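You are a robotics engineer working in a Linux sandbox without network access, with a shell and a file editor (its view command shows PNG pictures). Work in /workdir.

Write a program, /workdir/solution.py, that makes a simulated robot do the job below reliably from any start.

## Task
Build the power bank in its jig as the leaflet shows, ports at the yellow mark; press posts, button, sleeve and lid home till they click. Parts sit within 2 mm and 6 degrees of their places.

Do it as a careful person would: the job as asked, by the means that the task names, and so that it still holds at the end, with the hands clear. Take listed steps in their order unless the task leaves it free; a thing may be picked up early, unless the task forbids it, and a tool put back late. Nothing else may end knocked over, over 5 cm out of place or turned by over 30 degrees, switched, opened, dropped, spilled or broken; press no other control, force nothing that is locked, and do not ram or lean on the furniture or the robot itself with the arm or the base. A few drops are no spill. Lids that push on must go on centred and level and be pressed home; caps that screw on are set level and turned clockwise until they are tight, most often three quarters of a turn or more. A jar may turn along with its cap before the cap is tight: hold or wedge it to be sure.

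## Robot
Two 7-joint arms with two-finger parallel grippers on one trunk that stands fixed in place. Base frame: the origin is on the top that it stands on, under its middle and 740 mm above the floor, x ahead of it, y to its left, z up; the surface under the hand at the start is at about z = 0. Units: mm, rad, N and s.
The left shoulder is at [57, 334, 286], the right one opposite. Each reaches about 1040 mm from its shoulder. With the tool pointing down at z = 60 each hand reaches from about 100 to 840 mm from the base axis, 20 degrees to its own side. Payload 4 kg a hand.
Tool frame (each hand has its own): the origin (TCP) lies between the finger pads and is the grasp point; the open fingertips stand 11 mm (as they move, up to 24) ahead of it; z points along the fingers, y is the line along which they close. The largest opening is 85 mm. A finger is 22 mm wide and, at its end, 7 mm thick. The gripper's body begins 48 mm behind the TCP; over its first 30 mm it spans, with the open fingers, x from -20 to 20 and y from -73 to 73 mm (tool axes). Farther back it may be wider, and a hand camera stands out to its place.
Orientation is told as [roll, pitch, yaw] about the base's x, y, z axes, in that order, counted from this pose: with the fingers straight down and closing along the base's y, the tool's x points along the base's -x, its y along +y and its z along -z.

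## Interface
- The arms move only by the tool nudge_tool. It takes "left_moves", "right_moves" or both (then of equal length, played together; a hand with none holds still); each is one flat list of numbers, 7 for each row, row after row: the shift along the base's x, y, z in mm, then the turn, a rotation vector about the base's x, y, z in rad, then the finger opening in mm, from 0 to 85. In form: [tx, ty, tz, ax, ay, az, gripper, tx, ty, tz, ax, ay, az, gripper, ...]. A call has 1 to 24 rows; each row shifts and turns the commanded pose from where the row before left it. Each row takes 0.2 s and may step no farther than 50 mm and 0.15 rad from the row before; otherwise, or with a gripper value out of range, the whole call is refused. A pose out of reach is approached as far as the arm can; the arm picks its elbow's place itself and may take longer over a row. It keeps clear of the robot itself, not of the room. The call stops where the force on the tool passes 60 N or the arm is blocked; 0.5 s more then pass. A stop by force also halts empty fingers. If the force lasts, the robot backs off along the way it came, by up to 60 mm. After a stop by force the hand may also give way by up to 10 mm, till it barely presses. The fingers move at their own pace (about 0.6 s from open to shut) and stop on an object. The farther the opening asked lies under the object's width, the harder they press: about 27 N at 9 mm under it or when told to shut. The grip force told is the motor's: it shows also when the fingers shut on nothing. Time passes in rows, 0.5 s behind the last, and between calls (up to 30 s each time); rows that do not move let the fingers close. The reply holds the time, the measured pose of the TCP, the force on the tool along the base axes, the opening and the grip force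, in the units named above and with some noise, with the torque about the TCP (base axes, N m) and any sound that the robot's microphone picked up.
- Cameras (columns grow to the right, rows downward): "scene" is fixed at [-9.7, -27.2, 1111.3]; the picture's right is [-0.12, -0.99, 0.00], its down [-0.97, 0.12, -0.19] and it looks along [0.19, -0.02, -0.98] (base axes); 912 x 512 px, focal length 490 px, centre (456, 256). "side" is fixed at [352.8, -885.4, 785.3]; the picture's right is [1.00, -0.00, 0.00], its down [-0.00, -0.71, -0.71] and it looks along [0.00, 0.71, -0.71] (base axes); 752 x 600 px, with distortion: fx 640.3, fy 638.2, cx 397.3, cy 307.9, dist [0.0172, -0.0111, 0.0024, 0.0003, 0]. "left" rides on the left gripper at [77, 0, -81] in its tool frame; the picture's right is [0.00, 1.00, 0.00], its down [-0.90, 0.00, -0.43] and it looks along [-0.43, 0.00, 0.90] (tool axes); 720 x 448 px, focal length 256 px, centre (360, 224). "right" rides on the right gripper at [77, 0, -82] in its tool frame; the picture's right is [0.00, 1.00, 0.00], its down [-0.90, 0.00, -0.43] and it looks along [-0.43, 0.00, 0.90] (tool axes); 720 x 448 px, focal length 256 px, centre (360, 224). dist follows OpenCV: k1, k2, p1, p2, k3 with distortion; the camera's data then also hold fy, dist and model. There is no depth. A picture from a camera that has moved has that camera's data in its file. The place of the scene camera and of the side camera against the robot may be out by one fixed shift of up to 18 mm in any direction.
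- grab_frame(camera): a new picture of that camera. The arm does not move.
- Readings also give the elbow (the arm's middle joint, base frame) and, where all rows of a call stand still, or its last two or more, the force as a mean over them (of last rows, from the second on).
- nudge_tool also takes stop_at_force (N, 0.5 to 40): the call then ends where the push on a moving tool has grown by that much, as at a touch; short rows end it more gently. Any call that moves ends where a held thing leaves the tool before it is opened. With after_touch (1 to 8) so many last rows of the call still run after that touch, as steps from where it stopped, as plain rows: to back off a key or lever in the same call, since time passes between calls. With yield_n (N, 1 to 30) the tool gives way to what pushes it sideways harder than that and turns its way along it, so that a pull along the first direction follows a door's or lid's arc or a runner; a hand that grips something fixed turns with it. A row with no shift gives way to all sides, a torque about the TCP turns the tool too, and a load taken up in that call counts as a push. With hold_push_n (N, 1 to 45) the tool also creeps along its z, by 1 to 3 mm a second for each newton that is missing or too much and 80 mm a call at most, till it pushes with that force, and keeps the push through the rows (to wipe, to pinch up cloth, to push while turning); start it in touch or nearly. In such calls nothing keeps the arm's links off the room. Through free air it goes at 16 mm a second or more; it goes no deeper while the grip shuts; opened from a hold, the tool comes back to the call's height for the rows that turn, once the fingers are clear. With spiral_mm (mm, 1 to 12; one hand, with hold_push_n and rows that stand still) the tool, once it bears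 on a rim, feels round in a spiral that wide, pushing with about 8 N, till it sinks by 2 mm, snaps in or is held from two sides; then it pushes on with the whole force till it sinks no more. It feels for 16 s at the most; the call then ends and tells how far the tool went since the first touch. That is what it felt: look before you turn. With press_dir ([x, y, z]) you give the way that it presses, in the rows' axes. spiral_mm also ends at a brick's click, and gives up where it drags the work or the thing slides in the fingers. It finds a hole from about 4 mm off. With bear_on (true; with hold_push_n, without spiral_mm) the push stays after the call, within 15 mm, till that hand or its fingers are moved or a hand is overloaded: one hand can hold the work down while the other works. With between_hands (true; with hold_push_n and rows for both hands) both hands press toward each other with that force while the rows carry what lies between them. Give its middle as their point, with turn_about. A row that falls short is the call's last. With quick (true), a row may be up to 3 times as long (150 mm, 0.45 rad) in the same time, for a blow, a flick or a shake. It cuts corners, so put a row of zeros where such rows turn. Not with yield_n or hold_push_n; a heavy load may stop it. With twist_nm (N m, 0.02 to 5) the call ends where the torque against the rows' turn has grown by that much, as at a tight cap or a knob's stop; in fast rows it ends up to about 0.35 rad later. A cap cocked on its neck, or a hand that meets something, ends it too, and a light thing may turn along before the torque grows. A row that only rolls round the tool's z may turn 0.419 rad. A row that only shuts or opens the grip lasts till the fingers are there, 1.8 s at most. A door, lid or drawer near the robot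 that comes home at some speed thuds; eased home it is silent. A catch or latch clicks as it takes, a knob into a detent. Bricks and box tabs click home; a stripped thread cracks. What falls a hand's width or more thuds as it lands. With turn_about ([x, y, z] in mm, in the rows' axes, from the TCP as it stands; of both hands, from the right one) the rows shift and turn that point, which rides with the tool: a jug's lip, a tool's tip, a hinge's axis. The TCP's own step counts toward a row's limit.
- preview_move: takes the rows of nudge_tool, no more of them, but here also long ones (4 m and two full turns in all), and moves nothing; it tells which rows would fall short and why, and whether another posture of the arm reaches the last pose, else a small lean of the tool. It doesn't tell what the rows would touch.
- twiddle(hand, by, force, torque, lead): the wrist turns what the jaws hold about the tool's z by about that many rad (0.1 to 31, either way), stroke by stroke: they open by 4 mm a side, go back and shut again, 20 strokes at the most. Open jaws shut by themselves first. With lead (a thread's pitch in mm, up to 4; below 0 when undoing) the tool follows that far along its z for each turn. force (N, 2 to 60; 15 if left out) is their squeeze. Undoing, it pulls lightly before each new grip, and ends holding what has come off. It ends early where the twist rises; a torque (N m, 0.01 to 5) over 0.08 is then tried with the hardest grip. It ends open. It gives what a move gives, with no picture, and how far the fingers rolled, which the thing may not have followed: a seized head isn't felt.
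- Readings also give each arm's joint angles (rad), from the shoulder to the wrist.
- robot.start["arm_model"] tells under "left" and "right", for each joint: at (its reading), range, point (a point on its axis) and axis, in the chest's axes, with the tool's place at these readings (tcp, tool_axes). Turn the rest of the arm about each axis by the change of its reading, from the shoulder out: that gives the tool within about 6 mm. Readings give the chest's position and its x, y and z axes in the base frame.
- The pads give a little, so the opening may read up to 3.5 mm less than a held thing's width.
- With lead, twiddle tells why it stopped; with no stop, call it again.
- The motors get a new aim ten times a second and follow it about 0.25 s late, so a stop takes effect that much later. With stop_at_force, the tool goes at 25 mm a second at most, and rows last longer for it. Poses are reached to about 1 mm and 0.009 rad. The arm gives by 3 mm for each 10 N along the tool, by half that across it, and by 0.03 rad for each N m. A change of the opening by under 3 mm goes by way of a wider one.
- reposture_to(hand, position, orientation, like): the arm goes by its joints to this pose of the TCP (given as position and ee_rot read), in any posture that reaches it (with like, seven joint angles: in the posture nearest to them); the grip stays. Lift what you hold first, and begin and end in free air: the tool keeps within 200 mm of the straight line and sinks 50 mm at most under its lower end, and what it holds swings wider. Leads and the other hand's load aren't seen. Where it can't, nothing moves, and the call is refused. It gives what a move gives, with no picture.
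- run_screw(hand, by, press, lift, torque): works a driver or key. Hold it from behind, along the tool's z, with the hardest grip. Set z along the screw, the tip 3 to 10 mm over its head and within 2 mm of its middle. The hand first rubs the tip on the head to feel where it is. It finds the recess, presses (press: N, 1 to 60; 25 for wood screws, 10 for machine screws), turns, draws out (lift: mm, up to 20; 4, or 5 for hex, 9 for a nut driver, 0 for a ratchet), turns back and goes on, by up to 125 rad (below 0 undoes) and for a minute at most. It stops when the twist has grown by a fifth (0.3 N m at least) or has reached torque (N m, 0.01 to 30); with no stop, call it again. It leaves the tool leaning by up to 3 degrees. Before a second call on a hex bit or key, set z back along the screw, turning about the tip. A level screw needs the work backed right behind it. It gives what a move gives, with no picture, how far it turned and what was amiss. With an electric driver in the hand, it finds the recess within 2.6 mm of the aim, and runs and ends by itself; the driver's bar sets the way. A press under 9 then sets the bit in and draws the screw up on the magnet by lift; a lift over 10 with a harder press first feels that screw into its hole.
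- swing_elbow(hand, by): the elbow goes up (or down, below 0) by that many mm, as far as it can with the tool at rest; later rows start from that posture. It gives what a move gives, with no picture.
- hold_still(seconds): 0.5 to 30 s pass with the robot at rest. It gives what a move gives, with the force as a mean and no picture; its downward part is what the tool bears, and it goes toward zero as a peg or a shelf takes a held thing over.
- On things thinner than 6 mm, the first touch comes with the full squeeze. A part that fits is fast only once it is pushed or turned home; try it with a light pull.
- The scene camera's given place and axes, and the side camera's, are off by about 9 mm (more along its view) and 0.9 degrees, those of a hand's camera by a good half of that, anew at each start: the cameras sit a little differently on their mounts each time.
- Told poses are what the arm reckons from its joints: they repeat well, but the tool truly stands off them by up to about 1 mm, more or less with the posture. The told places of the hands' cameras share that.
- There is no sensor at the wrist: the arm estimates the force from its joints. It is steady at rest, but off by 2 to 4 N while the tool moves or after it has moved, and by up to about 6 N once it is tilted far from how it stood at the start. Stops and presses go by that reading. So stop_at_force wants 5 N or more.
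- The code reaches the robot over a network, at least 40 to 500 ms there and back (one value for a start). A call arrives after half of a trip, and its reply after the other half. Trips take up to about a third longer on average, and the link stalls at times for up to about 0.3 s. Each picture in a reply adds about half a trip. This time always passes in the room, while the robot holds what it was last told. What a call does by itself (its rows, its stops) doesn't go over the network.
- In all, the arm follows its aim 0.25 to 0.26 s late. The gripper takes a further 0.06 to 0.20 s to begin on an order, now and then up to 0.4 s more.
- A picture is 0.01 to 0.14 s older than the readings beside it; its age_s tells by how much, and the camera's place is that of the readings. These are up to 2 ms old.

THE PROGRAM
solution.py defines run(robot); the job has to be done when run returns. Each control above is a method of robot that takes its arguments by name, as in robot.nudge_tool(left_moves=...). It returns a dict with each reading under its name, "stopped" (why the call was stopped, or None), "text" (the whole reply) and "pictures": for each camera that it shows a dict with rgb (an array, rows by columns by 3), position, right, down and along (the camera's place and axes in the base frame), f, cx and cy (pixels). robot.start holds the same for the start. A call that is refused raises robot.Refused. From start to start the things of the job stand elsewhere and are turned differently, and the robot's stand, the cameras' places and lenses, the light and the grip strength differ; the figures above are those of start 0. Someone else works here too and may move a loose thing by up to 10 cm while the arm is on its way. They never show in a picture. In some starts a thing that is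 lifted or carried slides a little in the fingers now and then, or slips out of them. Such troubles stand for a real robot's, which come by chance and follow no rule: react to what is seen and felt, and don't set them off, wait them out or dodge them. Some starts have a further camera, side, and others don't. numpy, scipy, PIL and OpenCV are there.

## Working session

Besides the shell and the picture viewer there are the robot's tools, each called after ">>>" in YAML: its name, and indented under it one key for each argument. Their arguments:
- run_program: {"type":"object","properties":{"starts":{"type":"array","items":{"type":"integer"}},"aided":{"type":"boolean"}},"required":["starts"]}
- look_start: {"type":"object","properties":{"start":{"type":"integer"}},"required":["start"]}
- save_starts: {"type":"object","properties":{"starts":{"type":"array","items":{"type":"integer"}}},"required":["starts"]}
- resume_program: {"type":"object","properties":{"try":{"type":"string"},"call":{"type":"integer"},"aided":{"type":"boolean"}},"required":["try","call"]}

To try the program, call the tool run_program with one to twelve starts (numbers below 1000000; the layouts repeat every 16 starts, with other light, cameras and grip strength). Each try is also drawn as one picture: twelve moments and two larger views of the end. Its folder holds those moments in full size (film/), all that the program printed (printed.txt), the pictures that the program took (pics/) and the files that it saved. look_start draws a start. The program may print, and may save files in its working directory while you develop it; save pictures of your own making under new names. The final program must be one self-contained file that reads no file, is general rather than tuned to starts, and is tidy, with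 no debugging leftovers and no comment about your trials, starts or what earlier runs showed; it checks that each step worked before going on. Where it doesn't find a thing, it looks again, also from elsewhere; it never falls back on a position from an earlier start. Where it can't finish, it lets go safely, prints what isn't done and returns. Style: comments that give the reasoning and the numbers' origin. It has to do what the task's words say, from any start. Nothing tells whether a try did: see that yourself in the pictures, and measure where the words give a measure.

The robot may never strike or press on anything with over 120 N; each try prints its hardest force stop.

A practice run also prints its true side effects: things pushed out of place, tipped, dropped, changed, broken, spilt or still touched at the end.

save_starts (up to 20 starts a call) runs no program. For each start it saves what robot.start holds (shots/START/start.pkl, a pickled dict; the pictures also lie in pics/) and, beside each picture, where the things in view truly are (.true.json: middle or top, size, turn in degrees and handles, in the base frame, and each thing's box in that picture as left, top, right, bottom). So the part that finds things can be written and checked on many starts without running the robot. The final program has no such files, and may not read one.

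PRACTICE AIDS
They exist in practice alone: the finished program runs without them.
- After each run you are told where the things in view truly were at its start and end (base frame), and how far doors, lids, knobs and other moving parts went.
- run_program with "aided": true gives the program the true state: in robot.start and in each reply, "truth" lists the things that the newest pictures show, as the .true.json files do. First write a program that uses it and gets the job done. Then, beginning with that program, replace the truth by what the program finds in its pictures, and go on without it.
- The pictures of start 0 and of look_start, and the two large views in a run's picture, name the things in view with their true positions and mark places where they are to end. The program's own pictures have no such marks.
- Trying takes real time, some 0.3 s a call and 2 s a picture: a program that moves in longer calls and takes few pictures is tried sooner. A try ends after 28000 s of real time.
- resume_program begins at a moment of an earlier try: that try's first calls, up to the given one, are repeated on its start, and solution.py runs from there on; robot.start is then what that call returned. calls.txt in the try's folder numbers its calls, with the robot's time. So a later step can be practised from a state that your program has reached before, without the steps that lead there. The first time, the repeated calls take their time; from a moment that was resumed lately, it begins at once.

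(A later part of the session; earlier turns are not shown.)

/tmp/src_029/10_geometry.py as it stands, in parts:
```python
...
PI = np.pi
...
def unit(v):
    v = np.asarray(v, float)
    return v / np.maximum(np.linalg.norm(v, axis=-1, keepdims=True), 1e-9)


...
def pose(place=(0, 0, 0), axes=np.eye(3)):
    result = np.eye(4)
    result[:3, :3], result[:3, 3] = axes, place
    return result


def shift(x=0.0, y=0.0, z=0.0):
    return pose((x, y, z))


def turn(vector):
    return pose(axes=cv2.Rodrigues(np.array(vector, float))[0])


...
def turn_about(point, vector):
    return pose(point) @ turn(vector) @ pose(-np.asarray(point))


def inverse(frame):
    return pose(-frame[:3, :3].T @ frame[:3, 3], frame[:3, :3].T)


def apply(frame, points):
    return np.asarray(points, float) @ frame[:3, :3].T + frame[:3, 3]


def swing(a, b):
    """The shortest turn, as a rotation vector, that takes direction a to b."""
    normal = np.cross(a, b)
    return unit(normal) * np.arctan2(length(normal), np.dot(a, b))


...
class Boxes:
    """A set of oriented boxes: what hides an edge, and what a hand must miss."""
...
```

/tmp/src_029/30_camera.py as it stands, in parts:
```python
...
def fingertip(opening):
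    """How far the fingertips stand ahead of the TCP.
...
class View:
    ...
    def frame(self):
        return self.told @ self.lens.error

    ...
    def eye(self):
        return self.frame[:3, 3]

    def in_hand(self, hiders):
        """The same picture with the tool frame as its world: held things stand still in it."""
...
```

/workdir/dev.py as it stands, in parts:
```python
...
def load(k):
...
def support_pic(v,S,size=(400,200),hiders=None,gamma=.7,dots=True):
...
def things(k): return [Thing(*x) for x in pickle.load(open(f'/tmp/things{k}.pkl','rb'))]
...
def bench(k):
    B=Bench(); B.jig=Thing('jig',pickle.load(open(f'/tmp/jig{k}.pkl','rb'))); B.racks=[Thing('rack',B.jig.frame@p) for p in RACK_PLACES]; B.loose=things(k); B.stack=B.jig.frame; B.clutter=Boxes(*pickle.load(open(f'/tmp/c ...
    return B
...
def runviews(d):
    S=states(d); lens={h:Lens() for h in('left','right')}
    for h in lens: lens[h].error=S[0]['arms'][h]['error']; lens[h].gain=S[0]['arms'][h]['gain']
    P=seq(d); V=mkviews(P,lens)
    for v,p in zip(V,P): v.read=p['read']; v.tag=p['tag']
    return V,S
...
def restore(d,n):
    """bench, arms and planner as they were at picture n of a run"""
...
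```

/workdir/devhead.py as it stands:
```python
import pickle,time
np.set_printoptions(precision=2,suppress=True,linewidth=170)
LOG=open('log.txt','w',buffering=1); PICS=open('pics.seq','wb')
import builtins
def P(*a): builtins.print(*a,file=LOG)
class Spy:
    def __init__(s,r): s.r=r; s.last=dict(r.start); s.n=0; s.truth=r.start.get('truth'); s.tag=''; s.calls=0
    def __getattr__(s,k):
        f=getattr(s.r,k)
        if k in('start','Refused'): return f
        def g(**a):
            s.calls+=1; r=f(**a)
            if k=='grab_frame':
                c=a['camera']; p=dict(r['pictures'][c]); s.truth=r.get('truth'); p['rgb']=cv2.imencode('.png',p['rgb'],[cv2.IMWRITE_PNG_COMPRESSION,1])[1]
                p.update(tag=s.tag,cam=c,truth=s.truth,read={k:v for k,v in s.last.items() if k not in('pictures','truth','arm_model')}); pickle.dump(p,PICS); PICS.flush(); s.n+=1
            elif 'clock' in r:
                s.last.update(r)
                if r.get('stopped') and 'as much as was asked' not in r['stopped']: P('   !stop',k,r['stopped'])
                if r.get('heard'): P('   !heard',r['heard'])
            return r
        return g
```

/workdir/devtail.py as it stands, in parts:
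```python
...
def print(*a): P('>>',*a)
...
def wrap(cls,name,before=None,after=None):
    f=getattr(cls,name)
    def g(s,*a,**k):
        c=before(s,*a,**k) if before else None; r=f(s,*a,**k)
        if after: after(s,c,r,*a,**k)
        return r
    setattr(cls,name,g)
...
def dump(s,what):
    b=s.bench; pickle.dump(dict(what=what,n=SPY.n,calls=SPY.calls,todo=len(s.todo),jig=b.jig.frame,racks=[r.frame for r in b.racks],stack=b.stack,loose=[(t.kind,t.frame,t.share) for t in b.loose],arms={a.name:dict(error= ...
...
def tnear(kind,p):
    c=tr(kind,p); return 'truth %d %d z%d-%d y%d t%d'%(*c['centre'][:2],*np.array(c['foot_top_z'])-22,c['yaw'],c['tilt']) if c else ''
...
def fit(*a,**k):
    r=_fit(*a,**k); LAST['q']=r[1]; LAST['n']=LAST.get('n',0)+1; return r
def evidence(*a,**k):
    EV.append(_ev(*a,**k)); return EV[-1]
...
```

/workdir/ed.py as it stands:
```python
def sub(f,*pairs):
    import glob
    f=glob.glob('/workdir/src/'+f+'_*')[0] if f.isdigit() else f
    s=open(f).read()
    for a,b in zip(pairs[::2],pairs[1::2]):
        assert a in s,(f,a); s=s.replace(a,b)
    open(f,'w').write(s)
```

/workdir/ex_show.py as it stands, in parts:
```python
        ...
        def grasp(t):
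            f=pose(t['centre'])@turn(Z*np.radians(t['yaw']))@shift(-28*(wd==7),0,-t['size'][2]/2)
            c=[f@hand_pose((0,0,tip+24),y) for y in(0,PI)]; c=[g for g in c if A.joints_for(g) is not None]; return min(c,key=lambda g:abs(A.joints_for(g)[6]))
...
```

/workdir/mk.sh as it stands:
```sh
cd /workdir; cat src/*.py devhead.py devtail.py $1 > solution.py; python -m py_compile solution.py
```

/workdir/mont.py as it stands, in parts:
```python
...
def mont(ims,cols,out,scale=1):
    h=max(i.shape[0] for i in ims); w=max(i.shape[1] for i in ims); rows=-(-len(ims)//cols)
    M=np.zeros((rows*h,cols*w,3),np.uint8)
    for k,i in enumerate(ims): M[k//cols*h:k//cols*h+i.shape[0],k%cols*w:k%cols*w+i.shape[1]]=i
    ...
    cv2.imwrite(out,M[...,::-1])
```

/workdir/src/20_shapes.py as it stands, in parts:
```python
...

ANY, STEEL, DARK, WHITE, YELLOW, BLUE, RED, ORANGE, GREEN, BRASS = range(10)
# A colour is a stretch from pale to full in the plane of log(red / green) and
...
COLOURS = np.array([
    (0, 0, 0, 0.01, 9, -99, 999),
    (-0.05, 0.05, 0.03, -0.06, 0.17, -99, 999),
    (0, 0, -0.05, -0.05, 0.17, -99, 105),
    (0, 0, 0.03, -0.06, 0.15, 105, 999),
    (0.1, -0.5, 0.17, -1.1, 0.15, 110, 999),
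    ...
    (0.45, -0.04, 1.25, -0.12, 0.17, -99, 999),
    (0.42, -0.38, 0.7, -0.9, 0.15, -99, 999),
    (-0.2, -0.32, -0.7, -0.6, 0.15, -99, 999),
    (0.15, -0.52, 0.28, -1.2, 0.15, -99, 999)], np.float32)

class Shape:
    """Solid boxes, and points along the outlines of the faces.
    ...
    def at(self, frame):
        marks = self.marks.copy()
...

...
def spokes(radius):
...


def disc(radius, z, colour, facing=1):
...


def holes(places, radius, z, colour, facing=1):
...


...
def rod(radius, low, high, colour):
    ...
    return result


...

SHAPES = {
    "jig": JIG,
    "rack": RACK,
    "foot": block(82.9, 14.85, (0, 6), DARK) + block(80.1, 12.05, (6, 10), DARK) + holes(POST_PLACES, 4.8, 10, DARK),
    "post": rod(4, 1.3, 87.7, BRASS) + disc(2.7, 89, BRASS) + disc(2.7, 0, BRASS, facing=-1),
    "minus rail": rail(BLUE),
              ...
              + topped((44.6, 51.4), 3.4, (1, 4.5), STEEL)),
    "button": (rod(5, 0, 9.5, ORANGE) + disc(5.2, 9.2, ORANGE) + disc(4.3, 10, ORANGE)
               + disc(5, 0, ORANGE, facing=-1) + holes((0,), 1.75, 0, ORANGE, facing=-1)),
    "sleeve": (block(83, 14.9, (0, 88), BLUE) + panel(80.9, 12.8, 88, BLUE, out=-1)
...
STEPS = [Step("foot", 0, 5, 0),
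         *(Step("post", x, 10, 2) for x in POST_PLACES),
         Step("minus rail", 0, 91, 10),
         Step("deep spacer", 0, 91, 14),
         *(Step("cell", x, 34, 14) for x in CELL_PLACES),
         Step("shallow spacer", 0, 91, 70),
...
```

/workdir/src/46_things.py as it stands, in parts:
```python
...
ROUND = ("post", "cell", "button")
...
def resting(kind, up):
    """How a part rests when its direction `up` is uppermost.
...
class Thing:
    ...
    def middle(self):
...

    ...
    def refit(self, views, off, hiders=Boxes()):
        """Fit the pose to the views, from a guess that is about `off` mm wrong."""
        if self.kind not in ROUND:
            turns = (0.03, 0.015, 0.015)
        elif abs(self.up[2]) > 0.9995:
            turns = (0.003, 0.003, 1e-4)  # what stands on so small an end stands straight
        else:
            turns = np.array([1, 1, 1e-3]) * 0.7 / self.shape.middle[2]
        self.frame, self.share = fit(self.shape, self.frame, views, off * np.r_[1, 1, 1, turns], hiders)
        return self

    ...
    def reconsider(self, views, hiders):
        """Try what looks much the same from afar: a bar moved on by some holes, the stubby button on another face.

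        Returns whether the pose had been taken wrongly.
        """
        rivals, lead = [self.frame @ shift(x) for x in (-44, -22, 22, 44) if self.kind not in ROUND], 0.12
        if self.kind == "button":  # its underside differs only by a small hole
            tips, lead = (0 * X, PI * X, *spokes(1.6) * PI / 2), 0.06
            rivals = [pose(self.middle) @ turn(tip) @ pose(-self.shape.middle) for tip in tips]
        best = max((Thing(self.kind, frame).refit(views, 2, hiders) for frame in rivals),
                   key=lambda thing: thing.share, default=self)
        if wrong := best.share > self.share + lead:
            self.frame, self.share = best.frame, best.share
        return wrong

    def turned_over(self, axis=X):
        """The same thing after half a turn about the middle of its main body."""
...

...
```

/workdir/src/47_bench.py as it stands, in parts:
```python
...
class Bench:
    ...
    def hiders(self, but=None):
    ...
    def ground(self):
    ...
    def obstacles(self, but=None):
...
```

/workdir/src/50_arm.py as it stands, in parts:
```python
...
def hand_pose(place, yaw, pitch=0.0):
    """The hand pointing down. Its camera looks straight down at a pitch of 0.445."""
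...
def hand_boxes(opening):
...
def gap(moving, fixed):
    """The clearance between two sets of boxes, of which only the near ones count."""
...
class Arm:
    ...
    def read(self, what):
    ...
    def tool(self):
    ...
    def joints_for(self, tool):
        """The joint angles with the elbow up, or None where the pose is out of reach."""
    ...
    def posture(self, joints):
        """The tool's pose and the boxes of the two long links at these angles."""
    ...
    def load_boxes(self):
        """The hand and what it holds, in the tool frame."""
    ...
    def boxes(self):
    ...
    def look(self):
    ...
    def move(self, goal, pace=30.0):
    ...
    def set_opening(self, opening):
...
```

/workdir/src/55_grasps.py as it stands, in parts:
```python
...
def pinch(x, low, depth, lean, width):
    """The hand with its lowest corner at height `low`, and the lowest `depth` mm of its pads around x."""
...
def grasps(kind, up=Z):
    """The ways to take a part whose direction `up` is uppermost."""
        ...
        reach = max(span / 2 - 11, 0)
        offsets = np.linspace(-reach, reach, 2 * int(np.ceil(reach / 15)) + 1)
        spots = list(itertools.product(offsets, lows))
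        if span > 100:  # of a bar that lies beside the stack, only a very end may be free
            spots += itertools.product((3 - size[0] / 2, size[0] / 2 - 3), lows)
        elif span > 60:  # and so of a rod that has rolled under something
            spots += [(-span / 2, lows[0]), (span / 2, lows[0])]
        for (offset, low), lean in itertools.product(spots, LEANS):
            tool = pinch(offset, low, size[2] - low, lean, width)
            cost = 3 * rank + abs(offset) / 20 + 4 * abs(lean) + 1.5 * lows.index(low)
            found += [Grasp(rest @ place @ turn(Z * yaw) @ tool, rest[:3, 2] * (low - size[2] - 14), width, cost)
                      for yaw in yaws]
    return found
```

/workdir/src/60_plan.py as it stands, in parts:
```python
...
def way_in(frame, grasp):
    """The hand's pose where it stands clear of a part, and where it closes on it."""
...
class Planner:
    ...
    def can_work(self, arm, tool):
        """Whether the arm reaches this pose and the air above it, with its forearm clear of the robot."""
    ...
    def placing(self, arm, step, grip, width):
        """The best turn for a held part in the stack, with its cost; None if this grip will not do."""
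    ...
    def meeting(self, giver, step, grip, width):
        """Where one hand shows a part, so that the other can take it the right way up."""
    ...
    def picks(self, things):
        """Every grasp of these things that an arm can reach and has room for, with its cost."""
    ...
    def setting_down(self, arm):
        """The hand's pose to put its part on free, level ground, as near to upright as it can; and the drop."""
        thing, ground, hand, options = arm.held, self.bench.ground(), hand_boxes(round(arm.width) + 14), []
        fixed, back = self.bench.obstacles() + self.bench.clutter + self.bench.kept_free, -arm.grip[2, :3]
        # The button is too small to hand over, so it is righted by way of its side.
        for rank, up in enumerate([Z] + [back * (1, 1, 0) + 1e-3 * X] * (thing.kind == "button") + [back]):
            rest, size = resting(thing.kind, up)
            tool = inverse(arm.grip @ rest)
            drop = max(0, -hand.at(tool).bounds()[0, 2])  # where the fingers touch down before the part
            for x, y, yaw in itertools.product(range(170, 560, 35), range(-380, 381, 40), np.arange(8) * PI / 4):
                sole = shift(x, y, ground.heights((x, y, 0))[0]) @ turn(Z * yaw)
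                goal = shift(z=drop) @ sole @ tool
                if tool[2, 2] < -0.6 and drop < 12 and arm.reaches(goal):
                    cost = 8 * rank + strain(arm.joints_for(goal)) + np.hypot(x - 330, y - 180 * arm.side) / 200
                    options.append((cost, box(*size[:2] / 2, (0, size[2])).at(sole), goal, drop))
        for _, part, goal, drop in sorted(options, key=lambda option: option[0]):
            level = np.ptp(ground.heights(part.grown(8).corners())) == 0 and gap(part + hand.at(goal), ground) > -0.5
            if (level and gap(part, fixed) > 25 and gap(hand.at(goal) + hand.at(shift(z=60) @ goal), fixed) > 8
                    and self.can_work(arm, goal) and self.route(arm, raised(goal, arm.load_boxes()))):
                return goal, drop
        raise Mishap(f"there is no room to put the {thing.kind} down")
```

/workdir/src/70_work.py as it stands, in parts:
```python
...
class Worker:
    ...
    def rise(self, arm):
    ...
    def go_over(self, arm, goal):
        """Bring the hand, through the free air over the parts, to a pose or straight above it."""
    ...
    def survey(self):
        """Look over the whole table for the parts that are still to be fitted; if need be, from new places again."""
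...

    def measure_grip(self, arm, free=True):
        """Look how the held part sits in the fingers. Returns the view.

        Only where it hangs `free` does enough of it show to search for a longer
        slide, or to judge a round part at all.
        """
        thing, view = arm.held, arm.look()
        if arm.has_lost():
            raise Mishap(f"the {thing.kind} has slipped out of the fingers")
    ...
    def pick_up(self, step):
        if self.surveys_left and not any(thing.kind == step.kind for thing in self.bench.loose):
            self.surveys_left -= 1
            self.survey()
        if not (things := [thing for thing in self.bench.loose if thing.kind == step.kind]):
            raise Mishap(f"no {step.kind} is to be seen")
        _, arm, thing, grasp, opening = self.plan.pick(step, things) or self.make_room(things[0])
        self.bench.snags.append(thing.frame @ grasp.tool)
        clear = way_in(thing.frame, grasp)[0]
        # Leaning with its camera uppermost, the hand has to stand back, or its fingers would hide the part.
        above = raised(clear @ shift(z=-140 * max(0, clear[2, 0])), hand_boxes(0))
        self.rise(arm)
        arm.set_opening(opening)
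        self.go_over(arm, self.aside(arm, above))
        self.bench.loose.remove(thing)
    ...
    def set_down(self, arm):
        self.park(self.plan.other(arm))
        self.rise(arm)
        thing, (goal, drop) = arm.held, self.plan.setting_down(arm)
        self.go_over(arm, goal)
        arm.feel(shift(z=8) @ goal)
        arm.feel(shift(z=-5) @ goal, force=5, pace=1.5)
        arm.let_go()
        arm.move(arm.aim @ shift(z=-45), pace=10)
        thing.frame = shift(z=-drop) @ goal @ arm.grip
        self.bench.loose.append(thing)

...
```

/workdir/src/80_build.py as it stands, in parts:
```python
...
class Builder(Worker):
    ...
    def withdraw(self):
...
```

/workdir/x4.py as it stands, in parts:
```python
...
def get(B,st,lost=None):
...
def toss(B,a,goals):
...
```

```bash
cd /workdir && sed -n 120,200p dev.py; grep -n -A12 "== button" runs/031_start99/log.txt | head -30; grep -n -A8 "== button" runs/031_start101/log.txt | head -12; cat mont.py; for r in 024 025 026 028; do for d in runs/${r}_start*; do awk '/^== /{b=($2=="button")} b&&/(grip|GRIP) #/{for(i=1;i<=NF;i++) if($i~/^q0/) printf "%s ",substr($i,3)} b&&/>>/{printf "[%s]",$0} END{print ""}' $d/log.txt | cut -c1-120; done; done
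```

```text
    for h in lens: lens[h].error=S[0]['arms'][h]['error']; lens[h].gain=S[0]['arms'][h]['gain']
    P=seq(d); V=mkviews(P,lens)
    for v,p in zip(V,P): v.read=p['read']; v.tag=p['tag']
    return V,S
def bright(v,crop=None,s=1,label=None):
    im=(np.clip(v.rgb*v.lens.gain/255.,0,1)**.7*255).astype(np.uint8)
    if crop: im=im[crop[2]:crop[3],crop[0]:crop[1]]
    im=cv2.resize(im,None,fx=s,fy=s,interpolation=cv2.INTER_CUBIC)
    if label is not None: cv2.putText(im,str(label),(3,14),0,.5,(255,255,0))
    return im
def survey_set(d):
    if d.isdigit():
        V,T,J=load(int(d)); return V,bench(int(d))
    V,S=runviews(d); V=V[:26]; s=S[0]; B=Bench(); B.jig=Thing('jig',s['jig']); B.stack=B.jig.frame; B.racks=[Thing('rack',r) for r in s['racks']]; B.loose=[Thing(k,f) for k,f,q in s['loose']]
    return V,B
def restore(d,n):
    """bench, arms and planner as they were at picture n of a run"""
    V,S=runviews(d); s=[s for s in S if s['n']<=n+1][-1]; B=Bench(); B.jig=Thing('jig',s['jig']); B.stack=s['stack']; B.racks=[Thing('rack',r) for r in s['racks']]; B.loose=[Thing(k,f) for k,f,q in s['loose']]
    for st in STEPS[:len(STEPS)-s['todo']]: B.built+=SHAPES[st.kind].at(shift(st.x,0,st.seat))
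    R=dict(V[n].read); A=[Arm(None,R,h) for h in('left','right')]
    for a in A:
        x=s['arms'][a.name]; a.grip=x['grip']; a.held=x['held'] and Thing(x['held'],a.tool@a.grip)
    return V,B,A,Planner(B,A),STEPS[len(STEPS)-s['todo']]
26:== button 48  t=286 call=141 pic=43
27- pick right [ 317 -116   12] c2.8 g0.0 o9 q0.82
28-  aim #43 [0.2 0.2 -0.2|0 0 0] q0.83 truth 318 -117 z-14--3 y-135 t0
29-  aim #44 [-0.0 -0.5 0.1|0 0 0] q0.74 truth 318 -117 z-14--3 y-135 t0
30-  draw out [-53.8 31.1 9.0|49 86 0]
31->> the button does not sit in the fingers as it should
32-  recover call 158 pic 46 [([264, -85, 161], 10.6)]
33-  grip #46 [0.0 0.6 -0.0|0 0 0] q0.30 w10.6 searched [-0.   0.3  0.9]
34->> GOT button truth 262 -85 z114-126 y-134 t6 belief t5 y0
35:== button 48  t=310 call=160 pic=48
36- SET DOWN call 160
37- pick right [310 -60  12] c5.1 g3.1 o14 q0.30
38-  aim #48 [-0.3 0.4 0.4|-1 0 0] q0.78 truth 310 -59 z-14--3 y-89 t0
39-  aim #49 [0.1 -0.5 -0.6|-2 0 0] q0.76 truth 310 -59 z-14--3 y-89 t0
40-  grip #50 [-0.1 0.2 -0.8|0 -1 0] q0.60 w10.6 searched [ 0.4 -0.2  0.1]
41- SET DOWN call 181
42- pick right [485 -60  13] c4.1 g2.0 o14 q0.60
43-  aim #51 [-2.4 -1.2 0.7|4 4 19] q0.87 truth 483 -62 z-16--1 y50 t90
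44-  aim #52 [0.2 -0.0 0.0|-89 -92 -39] q0.75 truth 483 -62 z-16--1 y50 t90
45-  grip #53 [0.0 -0.6 0.4|0 2 0] q0.46 w10.6 searched [ 1.1 -1.  -0.8]
46- SET DOWN call 203
47- pick right [ 450 -260   13] c3.9 g2.0 o14 q0.46
--
64:== button 48  t=615 call=291 pic=64
65-  recover call 291 pic 64 []
66-  on stack None
67-  found button [305 111  11] [-0.  0.  1.] q0.70 truth 306 112 z-15--3 y-155 t90
68-  search 0s, effort 1, missing {}
69- pick left [305 111  11] c2.6 g0.0 o14 q0.70
70-  aim #69 [0.2 0.3 0.6|0 0 0] q0.65 truth 306 112 z-15--3 y-155 t90
38:== button 48  t=366 call=165 pic=53
39- pick left [289  17  12] c2.1 g0.0 o14 q0.81
40-  aim #53 [-0.1 0.2 -0.3|0 0 0] q0.81 truth 290 18 z-14--3 y-122 t0
41-  aim #54 [-0.1 -0.1 -0.3|0 0 0] q0.74 truth 290 18 z-14--3 y-122 t0
42->> the button does not sit in the fingers as it should
43-  recover call 182 pic 56 [([289, 18, 161], 10.4)]
44-  grip #56 [0.0 0.6 0.1|0 0 0] q0.29 w10.4 searched [-0.8  0.5  0.7]
45->> GOT button truth 290 18 z114-125 y-121 t0 belief t0 y0
46:== button 48  t=393 call=184 pic=58
47- SET DOWN call 184
48- pick left [415 180  12] c5.0 g3.1 o14 q0.29
49-  aim #58 [0.5 -0.1 -0.1|-1 0 0] q0.72 truth 416 180 z-14--3 y-76 t0
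import sys,cv2,numpy as np
def mont(ims,cols,out,scale=1):
    h=max(i.shape[0] for i in ims); w=max(i.shape[1] for i in ims); rows=-(-len(ims)//cols)
    M=np.zeros((rows*h,cols*w,3),np.uint8)
    for k,i in enumerate(ims): M[k//cols*h:k//cols*h+i.shape[0],k%cols*w:k%cols*w+i.shape[1]]=i
    if scale!=1: M=cv2.resize(M,None,fx=scale,fy=scale,interpolation=cv2.INTER_AREA if scale<1 else cv2.INTER_CUBIC)
    cv2.imwrite(out,M[...,::-1])


.52 [>> button: slipped out].55 .50 .46 .44 .44 




.47 [>> button: slipped out][>> button: the button lay where no grasp had room, and was pushed aside].30 .33 .35 .34 .34
.34 [>> button: slipped out].51 .47 .43 .39 .39 
```

```bash
cd /workdir && for d in runs/0{15,16,17,18,19,20,21,22,23}_start*; do [ -f $d/log.txt ] && echo $d $(awk '/^== /{b=($2=="button")} b&&/(grip|GRIP) #/{for(i=1;i<=NF;i++) if($i~/^q0/) printf "%s ",substr($i,3)} b&&/>>/{printf "[%s]",$0} END{print ""}' $d/log.txt | cut -c1-120); done | awk 'NF>1'
cat > t36.py <<'E'
from dev import *
ims=[]
for d,ns in (('031_start99',(45,46,50)),('031_start101',(55,56,57))):
    V,S=runviews(d)
    for n in ns:
        s=[s for s in S if s['what']=='grip' and s['n']>=n+1][0]; v=V[n]; g=s['arms'][v.h]['grip']; h=v.in_hand(Boxes())
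        ims.append(support_pic(h,SHAPES['button'].at(g),size=(330,330)))
mont(ims,3,'/tmp/a.png')
E
python t36.py
```

```text
runs/016_start13 .43 .48 .46 .56
runs/016_start4 .44 .50 .48 .54
runs/017_start11 .56 .68 .67 .62 .64 .71
runs/017_start34 .74 .53 .54 .57 .62 .63 .58
runs/017_start37 .59 .56 .61 .64 .66 .58
runs/017_start40 .74 .61 .58 .58 .58 .56 .55
runs/018_start49 .58 .59 .59 .56 .56
runs/018_start50 .53 .48 .45 .40 .40
runs/018_start51 .36 .34 .34 .32 .32
runs/018_start55 .35 .46 .50 .55 .55
runs/018_start63 .44 .46 .45 .43 .43
runs/020_start58 .58 .61 .59 .62 .62
runs/020_start60 [>> button: the button is not where it was seen].56 .55 .54 .52 .52
```

View /tmp/a.png

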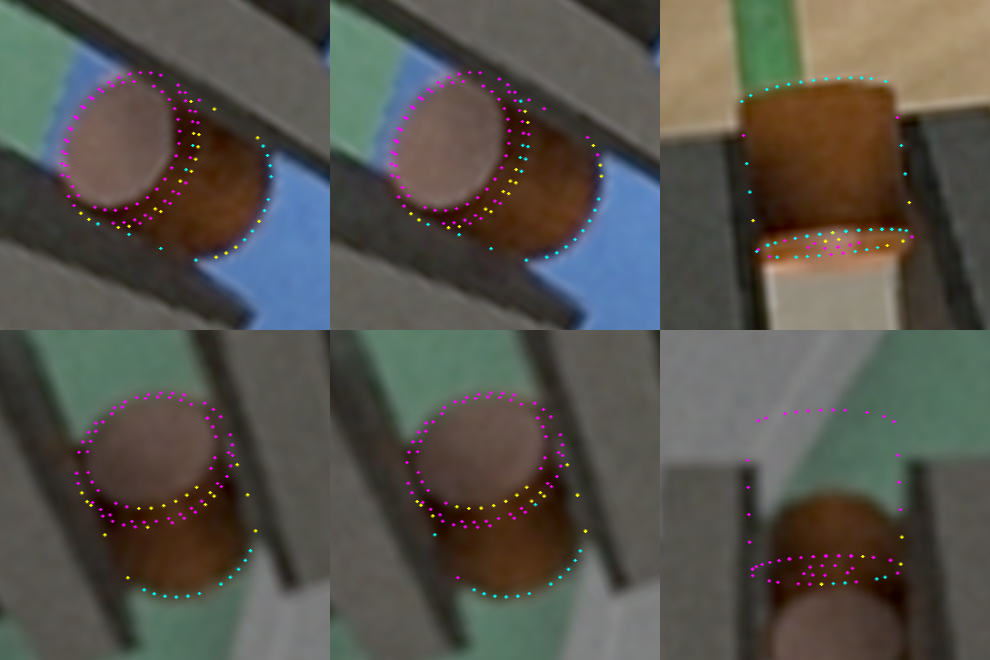

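```bash
cd /workdir && cat > t37.py <<'E'
from dev import *
if not os.path.exists('/tmp/inhand_button.pkl'):
    C=[]
    for d in sorted(glob.glob('runs/0*_start*')):
        d=d[5:]
        if not os.path.exists(f'runs/{d}/state.seq') or '== button' not in open(f'runs/{d}/log.txt').read() or not os.path.exists(f'runs/{d}/pics.seq'): continue
        try: V,S=runviews(d)
        except Exception as e: print(d,e); continue
        for s in [s for s in S if s['what']=='grip' and any(a['held']=='button' for a in s['arms'].values())][:4]:
            v=V[s['n']-1]; g=s['arms'][v.h]['grip']
            t=[t for t in v.truth or [] if t['name']=='push button']
            if g[2,2]<-.9 and t: C.append((d,v.in_hand(Boxes()),g,apply(inverse(v.tool),t[0]['centre'])))
    pickle.dump(C,open('/tmp/inhand_button.pkl','wb'))
C=pickle.load(open('/tmp/inhand_button.pkl','rb')); print(len(C))
import dev
dev.COLOURS=np.r_[COLOURS,np.array([(0.2,-0.05,0.7,-0.9,0.15,-99,999)],np.float32)]; PE=len(COLOURS)
base=rod(5,0,9.5,ORANGE)+disc(5,0,ORANGE,facing=-1)
for name,sh in (('now',SHAPES['button']),('top',base+disc(5.2,9.2,ORANGE)+disc(4.3,10,PE)),('top4.6',base+disc(5.2,9.2,ORANGE)+disc(4.6,10,PE)),('only',base+disc(4.5,10,PE)),('only4.8',base+disc(4.8,10,PE)),('rod10',rod(5,0,10,ORANGE)+disc(5,0,ORANGE,facing=-1)+disc(4.6,10,PE)),('rod5.2',rod(5.2,0,10,ORANGE)+disc(5,0,ORANGE,facing=-1)+disc(4.6,10,PE))):
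    R=[]
    for d,v,g,t in C:
        f,q=fit(sh,g,[v],(0.25,0.7,1.5,0.008,0.008,1e-4),pivot=shift(z=fingertip(v.opening)-8)); R.append([q,*(apply(f,5*Z)-t)])
    R=np.array(R); print(name,np.percentile(R[:,0],(0,10,50,90)),R[:,1:].mean(0),R[:,1:].std(0))
E
time python t37.py
```

```text
83
now [0.28 0.35 0.47 0.61] [ 0.01 -0.02 -0.03] [0.75 0.58 1.  ]
top [0.32 0.45 0.54 0.62] [ 0.01 -0.03 -0.06] [0.74 0.57 0.99]
top4.6 [0.33 0.44 0.53 0.62] [-0.   -0.02  0.15] [0.74 0.56 0.99]
only [0.32 0.51 0.6  0.67] [ 0.01 -0.02  0.06] [0.74 0.56 1.  ]
only4.8 [0.31 0.49 0.58 0.68] [-0.01 -0.04  0.33] [0.74 0.57 1.06]
rod10 [0.3  0.49 0.56 0.67] [-0.   -0.02  0.12] [0.74 0.56 1.01]
rod5.2 [0.33 0.47 0.56 0.64] [-0.02 -0.01  0.07] [0.74 0.54 0.99]
real	0m47.474s
user	0m45.227s
sys	0m1.817s
```

```bash
cd /workdir && cat t34.py; grep -n -B3 -A6 "488 -168" runs/031_start98/log.txt | tail -14
```

```text
from dev import *
V,S=runviews('030_start106'); V,B,A,PL,st=restore('030_start106',len(V)-1); a=A[1]
print(a.tool,a.read('joint angles'),A[0].tool[:3,3]); g,d=PL.setting_down(a); g=raised(g,a.load_boxes()); print(g,a.joints_for(g),d)
fixed=B.obstacles(but=a.held)+B.ground()+A[0].boxes(); q0,q1=a.read('joint angles'),a.joints_for(g)
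for s in np.linspace(0,1,9):
    t,l=a.posture(q0+s*(q1-q0)); print(t[:3,3],gap(a.load_boxes().at(t),fixed),gap(l[1:],fixed))
20->> the post lay where no grasp had room
21-  recover call 123 pic 38 []
22-  on stack None
23:  found post [ 488 -168    4] [ 0.  1. -0.] q0.58 truth 488 -169 z-24--12 y-168 t90
24-  search 1s, effort 1, missing {}
25: pick right [ 488 -168    4] c6.6 g3.1 o9 q0.58
26-  aim #43 [-0.2 0.1 -0.5|4 0 27] q0.64 truth 488 -169 z-24--12 y-168 t90
27-  aim #44 [0.3 -0.2 -0.4|-1 0 -30] q0.69 truth 488 -169 z-24--12 y-168 t90
28-  grip #45 [-0.0 1.0 -0.6|-6 0 0] q0.69 w8.0  [ 0.2  0.  -0.4]
29- SET DOWN call 151
30->> there is no room to put the post down
31-  recover call 151 pic 46 [([493, -194, 163], 8.0)]
```

```bash
cd /workdir && cat > t38.py <<'E'
from dev import *
V,B,A,PL,st=restore('031_start98',45); a=A[1]; st=STEPS[2]
print(a.tool,a.grip,a.width,sep='\n')
for up in (Z,-a.grip[2,:3]):
    rest,size=resting('post',up); tool=inverse(a.grip@rest); print(up,tool[:3,2],size)
print(PL.placing(a,st,a.grip,a.width)); print(PL.meeting(a,st,a.grip,a.width))
t=Thing('post',V[44].tool@way_in(np.eye(4),grasps('post')[0])[0]); t.frame=a.tool@a.grip; t.frame=pose(np.array([488,-168,4])-t.middle)@t.frame; B.loose.append(t); a.held=None
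for p in sorted(PL.picks([t]),key=lambda p:p.cost)[:25]:
    g=inverse(p.grasp.tool); m=PL.meeting(p.arm,st,g,8); print('%.1f'%p.cost,p.arm.name,g[2,:3],apply(p.grasp.tool,Z*24),bool(PL.placing(p.arm,st,g,8)),m and m.cost)
E
python t38.py
```

```text
[[  -0.19    0.98   -0.11  493.9 ]
 [   0.85    0.22    0.47 -194.9 ]
 [   0.49    0.     -0.87  163.4 ]
 [   0.      0.      0.      1.  ]]
[[ 0.    0.48 -0.88 50.84]
 [ 1.   -0.01 -0.    1.02]
 [-0.01 -0.88 -0.48 54.28]
 [ 0.    0.    0.    1.  ]]
8.0
[0. 0. 1.] [-0.01 -0.88 -0.48] [ 8.   8.  86.4]
[0.01 0.88 0.48] [-0.48  0.   -0.88] [86.4  8.   8. ]
None
None
3.8 right [-0.01 -1.    0.  ] [-0.03 -3.36 76.7 ] False None
3.9 right [-0.01 -1.   -0.  ] [-0.03 -3.36 76.7 ] False None
4.1 right [-0.01 -1.    0.  ] [-0.03 -3.36 87.7 ] False None
4.1 right [-0.01 -1.   -0.  ] [-0.03 -3.36 87.7 ] False None
4.8 left [-0.01 -1.   -0.  ] [-0.03 -3.36 76.7 ] False None
4.9 right [-0.01 -0.97 -0.25] [-0.   -0.65 63.73] False None
4.9 right [-0.01 -0.97 -0.25] [-0.   -0.65 74.46] False None
5.1 right [-0.01 -1.    0.  ] [-0.01 -1.36 76.7 ] False None
5.1 right [-0.01 -1.   -0.  ] [-0.01 -1.36 76.7 ] False None
5.1 left [-0.01 -1.   -0.  ] [-0.03 -3.36 87.7 ] False None
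5.6 left [-0.01 -1.    0.  ] [-0.03 -3.36 76.7 ] False None
5.8 right [-0.01 -0.97 -0.25] [ 0.01  1.35 63.09] False None
6.0 left [-0.01 -1.    0.  ] [-0.03 -3.36 87.7 ] False None
6.1 left [-0.01 -1.   -0.  ] [-0.01 -1.36 76.7 ] False None
6.1 right [-0.01 -0.97 -0.25] [ 0.01  1.35 73.82] False None
6.6 right [-0.01 -0.88 -0.48] [ 0.01  1.89 59.44] False None
6.9 left [-0.01 -1.    0.  ] [-0.01 -1.36 76.7 ] False None
7.4 right [-0.01 -0.88 -0.48] [ 0.03  3.89 58.5 ] False None
```

```bash
cd /workdir && cat > t38.py <<'E'
from dev import *
V,B,A,PL,st=restore('031_start98',45); a=A[1]; st=STEPS[2]
print(a.read('joint angles'),a.joints_for(a.tool),A[0].tool[:3,3])
r=PL.route; n=[0]
def route(arm,g):
    x=r(arm,g); n[0]+=1
    if n[0]<4:
        print(g[:3,3],arm.joints_for(g),x and len(x))
        fixed=B.obstacles(but=a.held)+B.ground()+A[0].boxes(); q0,q1=a.read('joint angles'),a.joints_for(g)
        for s in np.linspace(0,1,6):
            t,l=a.posture(q0+s*(q1-q0)); print(t[:3,3],gap(a.load_boxes().at(t),fixed),gap(l[1:],fixed))
    else: sys.exit()
    return x
PL.route=route
print(PL.setting_down(a))
E
python t38.py
```

```text
[-0.03  0.57 -0.    1.71 -0.57  1.07  2.15] [-0.03  0.57 -0.    1.71 -0.57  1.07  2.15] [270.6 600.  250. ]
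[ 432.94 -119.12  162.09] [ 0.22  0.62 -0.    1.62 -0.45  1.22  2.37] 1
[ 493.95 -195.98  163.43] 63.076785232850895 1000.0
[ 482.76 -178.3   162.93] 62.51176510726546 1000.0
[ 470.94 -161.78  162.53] 58.12592835347857 1000.0
[ 458.63 -146.42  162.25] 67.46658914708797 1000.0
[ 445.92 -132.21  162.1 ] 62.54281191224927 1000.0
[ 432.94 -119.12  162.09] 60.087224056114394 1000.0
(array([[  -0.62,    0.7 ,   -0.34,  432.94],
       [   0.62,    0.71,    0.34, -119.12],
       [   0.48,    0.  ,   -0.88,   35.06],
       [   0.  ,    0.  ,    0.  ,    1.  ]]), 0)
```

```bash
cd /workdir && cp -r src /tmp/src_031 && cat > e1.py <<'E'
from ed import sub
sub('20','ORANGE, GREEN, BRASS = range(10)','ORANGE, GLOSSY_ORANGE, GREEN, BRASS = range(11)',
'''    (0.42, -0.38, 0.7, -0.9, 0.15, -99, 999),
''','''    (0.42, -0.38, 0.7, -0.9, 0.15, -99, 999),
    (0.2, -0.05, 0.7, -0.9, 0.15, -99, 999),
''',
'''disc(4.3, 10, ORANGE)
               + disc(5, 0, ORANGE, facing=-1) + holes((0,), 1.75, 0, ORANGE, facing=-1)),''','''disc(4.3, 10, GLOSSY_ORANGE)
               + disc(5, 0, ORANGE, facing=-1) + BUTTON_HOLE),''',
'''SHAPES = {''','''BUTTON_HOLE = holes((0,), 1.75, 0, GLOSSY_ORANGE, facing=-1)
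SHAPES = {''')
sub('46','''            turns = np.array([1, 1, 1e-3]) * 0.7 / self.shape.middle[2]''','''            turns = np.array([1, 1, 1e-3]) * min(0.7 / self.shape.middle[2], 0.04)''',
'''        """Try what looks much the same from afar: a bar moved on by some holes, the stubby button on another face.

        Returns whether the pose had been taken wrongly.
        """
        rivals, lead = [self.frame @ shift(x) for x in (-44, -22, 22, 44) if self.kind not in ROUND], 0.12
        if self.kind == "button":  # its underside differs only by a small hole
            tips, lead = (0 * X, PI * X, *spokes(1.6) * PI / 2), 0.06
            rivals = [pose(self.middle) @ turn(tip) @ pose(-self.shape.middle) for tip in tips]
        best = max((Thing(self.kind, frame).refit(views, 2, hiders) for frame in rivals),
                   key=lambda thing: thing.share, default=self)
        if wrong := best.share > self.share + lead:
            self.frame, self.share = best.frame, best.share
        return wrong
''','''        """From afar, a bar looks much the same moved on by some holes. Returns whether it had been taken wrongly."""
        rivals = [self.frame @ shift(x) for x in (-44, -22, 22, 44) if self.kind not in ROUND]
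        best = max((Thing(self.kind, frame).refit(views, 2, hiders) for frame in rivals),
                   key=lambda thing: thing.share, default=self)
        if wrong := best.share > self.share + 0.12:
            self.frame, self.share = best.frame, best.share
        return wrong

    def choose_face(self, views, hiders):
        """The button's outline tells how its axis lies, and only its small hole which end is the underside."""
        frames = [pose(self.middle) @ turn(tip) @ pose(-self.shape.middle) for tip in (0 * X, *spokes(2) * PI / 2)]
        best = max((Thing(self.kind, frame).refit(views, 3, hiders) for frame in frames), key=lambda thing: thing.share)
        hole = Shape(BUTTON_HOLE.marks, grazing=0.3)
        self.frame = max((best.frame, best.turned_over().frame),
                         key=lambda frame: evidence(hole.at(frame), views, hiders))
        self.share = best.share
''')
sub('55','''            tool = pinch(offset, low, size[2] - low, lean, width)
''','''            # A toppled button is held by the half that will be uppermost, so that it can be stood up.
            upward = (size[2] / 2 - low) * np.tan(lean) if kind == "button" and rest[2, 2] <= 0 else 0
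            tool = pinch(offset + upward, low, size[2] - low, lean, width)
''')
sub('60','''            tool = inverse(arm.grip @ rest)
''','''            tool = inverse(arm.grip @ rest)
            if thing.kind == "button":  # from 20 degrees on its rim it settles by itself, and the fingers stay higher
                tool = turn_about(unit(tool[:3, 2] * (1, 1, 0)) * size[0] / 2, 0.45 * swing(tool[:3, 2], -Z)) @ tool
''','range(170, 560, 35), range(-380, 381, 40)','range(135, 600, 35), range(-500, 501, 40)',
'''        for _, part, goal, drop in sorted(options, key=lambda option: option[0]):
''','''        for margin, (_, part, goal, drop) in itertools.product((25, 12), sorted(options, key=lambda option: option[0])):
''','''gap(part, fixed) > 25 and gap(hand.at(goal) + hand.at(shift(z=60) @ goal), fixed) > 8
''','''gap(part, fixed) > margin
                    and gap(hand.at(goal) + hand.at(shift(z=60) @ goal), fixed) > margin / 3
''')
sub('70','''    def measure_grip(self, arm, free=True):''','''    def inspect(self, thing):
        """The stubby button looks much the same on any face, so it is looked at from all round, as closely as may be."""
        arm, hand, views = self.arms[int(thing.middle[1] < 0)], hand_boxes(25), []
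        fixed = self.bench.obstacles() + self.bench.clutter
        self.rise(arm)
        arm.set_opening(25)
        for yaw in np.arange(5) * 0.4 * PI:
            poses = (hand_pose(thing.middle + Z * height, yaw) for height in (45, 70, 100, 150))
            for tool in itertools.islice((t for t in poses if self.plan.can_work(arm, t) and gap(hand.at(t), fixed) > 8), 1):
                self.go_over(arm, tool)
                arm.move(tool)
                views.append(arm.look())
        thing.choose_face(views, self.bench.hiders(but=thing) + self.bench.clutter)

    def measure_grip(self, arm, free=True):''',
'''        _, arm, thing, grasp, opening = self.plan.pick''','''        if step.kind == "button":
            self.inspect(things[0])
        _, arm, thing, grasp, opening = self.plan.pick''',
'''        thing.frame = shift(z=-drop) @ goal @ arm.grip
''','''        thing.frame, self.bench.kept_free = shift(z=-drop) @ goal @ arm.grip, Boxes()
''')
E
python e1.py && cat >> devtail.py <<'E'
wrap(Thing,'choose_face',lambda s,*a:EV.clear(),lambda s,c,r,v,h:(P('  FACE #%d-%d'%(SPY.n-len(v),SPY.n-1),s.middle.astype(int),s.frame[:3,2],'q%.2f'%s.share,np.array(EV).astype(int),tnear('button',s.middle)),pickle.dump((SPY.n-len(v),SPY.n,s.middle,h.frames,h.halves),open('faces.seq','ab'))))
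E
sed -e '/^_p=Planner/,$d' x4.py > x5.py && cat >> x5.py <<'E'
def main(B):
    r=np.random.default_rng(int(abs(sum(SPY.r.start['left_position'])*1000+SPY.r.start['pictures']['left']['f']*977))); S={s.kind:s for s in STEPS}
    views=B.survey(); B.bench.first_places=[(t.kind,t.middle) for t in B.bench.loose]; B.bench.first_views=views; J=B.bench.jig.frame; p=None
    for k in range(6):
        a=get(B,S['button'],p)
        if not a: break
        if k==5: B.set_down(a); break
        g,_=B.plan.setting_down(a); c=apply(g@a.grip,5*Z); g=pose(c+Z*r.uniform(12,22))
        p=toss(B,a,[g@turn(Z*r.uniform(0,7))@turn(Y*(PI+r.choice([-1,1])*r.uniform(.85,1.05)))@pose(-apply(a.grip,5*Z)) for _ in range(60)]); p=c
    B.withdraw()
E
sh mk.sh x5.py; python - <<'E'
import json,glob
print([t for t in json.load(open(glob.glob('/workdir/shots/0/pics/*scene*.true.json')[0])) if 'button' in str(t)][:1] if isinstance(json.load(open(glob.glob('/workdir/shots/0/pics/*scene*.true.json')[0])),list) else str(json.load(open(glob.glob('/workdir/shots/0/pics/*scene*.true.json')[0])))[:600])
E
```

```text
{'time_s': 0.0, 'things': [{'name': 'case foot', 'centre': [151.0, 155.0, 10.0], 'size': [166.0, 30.0, 10.0], 'yaw': -177.0, 'tilt': 3, 'foot_top_z': [0.0, 20.0], 'box': [359, 246, 381, 320]}, {'name': 'minus rail', 'centre': [307.0, 122.0, 17.0], 'size': [160.0, 24.0, 5.0], 'yaw': -90.0, 'tilt': 0, 'foot_top_z': [15.0, 20.0], 'box': [343, 205, 413, 223]}, {'name': 'deep cell spacer', 'centre': [373.0, 122.0, 18.0], 'size': [160.0, 24.0, 20.0], 'yaw': -90.0, 'tilt': 0, 'foot_top_z': [8.0, 28.0], 'box': [341, 177, 411, 196]}, {'name': 'shallow cell spacer', 'centre': [583.0, 218.0, 6.0], 'size'
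```

>>> run_program:
  starts: [99,101]
  aided: true

```text
start 99: the program ran to its end; ended at 1371 s after 637 calls; force stops 0; side effects: none; picture: runs/032_start99/film.png
truly, at the start (base frame, mm): case foot middle [291.0, 222.0, 13.0], turned -90.0 degrees; minus rail middle [357.0, 222.0, 17.0], turned -90.0 degrees; deep cell spacer middle [423.0, 222.0, 18.0], turned -90.0 degrees; shallow cell spacer middle [489.0, 222.0, 14.0], turned -90.0 degrees; plus rail middle [291.0, -222.0, 17.0], turned -90.0 degrees; charging board middle [281.0, -424.0, 6.0], turned -22.0 degrees; round cell middle [205.0, 155.0, 34.0], turned -170.0 degrees; round cell middle [502.0, 75.0, 42.0], turned 176.0 degrees; round cell middle [647.0, 300.0, 34.0], turned 169.0 degrees; round cell middle [199.0, -332.0, 34.0], turned 171.0 degrees; round cell middle [423.0, -419.0, 34.0], turned 4.0 degrees; round cell middle [501.0, -364.0, 42.0], turned 83.0 degrees; brass post middle [465.0, 352.0, 53.0], turned -90.0 degrees; brass post middle [465.0, -352.0, 53.0], turned -90.0 degrees; push button middle [318.0, -117.0, 13.0], turned -135.0 degrees; case sleeve middle [185.0, -26.0, 15.0], turned 80.0 degrees
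truly, at the end (base frame, mm): case foot middle [291.0, 221.0, 13.0], turned -90.0 degrees; minus rail middle [357.0, 221.0, 17.0], turned -90.0 degrees; deep cell spacer middle [423.0, 221.0, 18.0], turned -90.0 degrees; shallow cell spacer middle [489.0, 222.0, 14.0], turned -90.0 degrees; plus rail middle [292.0, -223.0, 17.0], turned -90.0 degrees; charging board middle [281.0, -424.0, 6.0], turned -22.0 degrees; round cell middle [205.0, 155.0, 34.0], turned -170.0 degrees; round cell middle [503.0, 75.0, 42.0], turned 176.0 degrees; round cell middle [647.0, 300.0, 34.0], turned 169.0 degrees; round cell middle [199.0, -332.0, 34.0], turned 171.0 degrees; round cell middle [423.0, -419.0, 34.0], turned 4.0 degrees; round cell middle [503.0, -365.0, 42.0], turned 83.0 degrees; brass post middle [465.0, 351.0, 53.0], turned -90.0 degrees; brass post middle [467.0, -352.0, 53.0], turned -90.0 degrees; push button middle [380.0, -140.0, 13.0], turned 28.0 degrees; case sleeve middle [185.0, -26.0, 15.0], turned 80.0 degrees

start 101: the program ran to its end; ended at 4692 s after 2149 calls; force stops 0; side effects: none; picture: runs/032_start101/film.png
truly, at the start (base frame, mm): case foot middle [195.0, 15.0, 5.0], turned 85.0 degrees; minus rail middle [357.0, 222.0, 17.0], turned -90.0 degrees; deep cell spacer middle [212.0, 235.0, 10.0], turned -106.0 degrees; shallow cell spacer middle [465.0, 141.0, 14.0], turned -89.0 degrees; plus rail middle [291.0, -222.0, 17.0], turned -90.0 degrees; charging board middle [254.0, -276.0, 14.0], turned -97.0 degrees; round cell middle [210.0, 362.0, 9.0], turned 80.0 degrees; round cell middle [628.0, 293.0, 34.0], turned -62.0 degrees; round cell middle [515.0, 290.0, 42.0], turned 82.0 degrees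; round cell middle [452.0, -177.0, 42.0], turned 29.0 degrees; round cell middle [171.0, -292.0, 34.0], turned 55.0 degrees; round cell middle [405.0, -193.0, 42.0], turned 5.0 degrees; brass post middle [465.0, 352.0, 53.0], turned -90.0 degrees; brass post middle [465.0, -352.0, 53.0], turned -90.0 degrees; push button middle [290.0, 18.0, 13.0], turned -122.0 degrees; case sleeve middle [546.0, -310.0, 50.0], turned 61.0 degrees
truly, at the end (base frame, mm): case foot middle [195.0, 15.0, 5.0], turned 85.0 degrees; minus rail middle [357.0, 222.0, 17.0], turned -90.0 degrees; deep cell spacer middle [212.0, 235.0, 10.0], turned -106.0 degrees; shallow cell spacer middle [446.0, 77.0, 14.0], turned -97.0 degrees; plus rail middle [291.0, -222.0, 17.0], turned -90.0 degrees; charging board middle [254.0, -276.0, 14.0], turned -97.0 degrees; round cell middle [210.0, 362.0, 9.0], turned 80.0 degrees; round cell middle [628.0, 293.0, 34.0], turned -62.0 degrees; round cell middle [515.0, 290.0, 42.0], turned 82.0 degrees; round cell middle [452.0, -177.0, 42.0], turned 29.0 degrees; round cell middle [171.0, -292.0, 34.0], turned 55.0 degrees; round cell middle [405.0, -193.0, 42.0], turned 5.0 degrees; brass post middle [465.0, 352.0, 53.0], turned -90.0 degrees; brass post middle [465.0, -352.0, 53.0], turned -90.0 degrees; push button middle [415.0, 140.0, 13.0], turned -35.0 degrees; case sleeve middle [547.0, -310.0, 50.0], turned 61.0 degrees
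```

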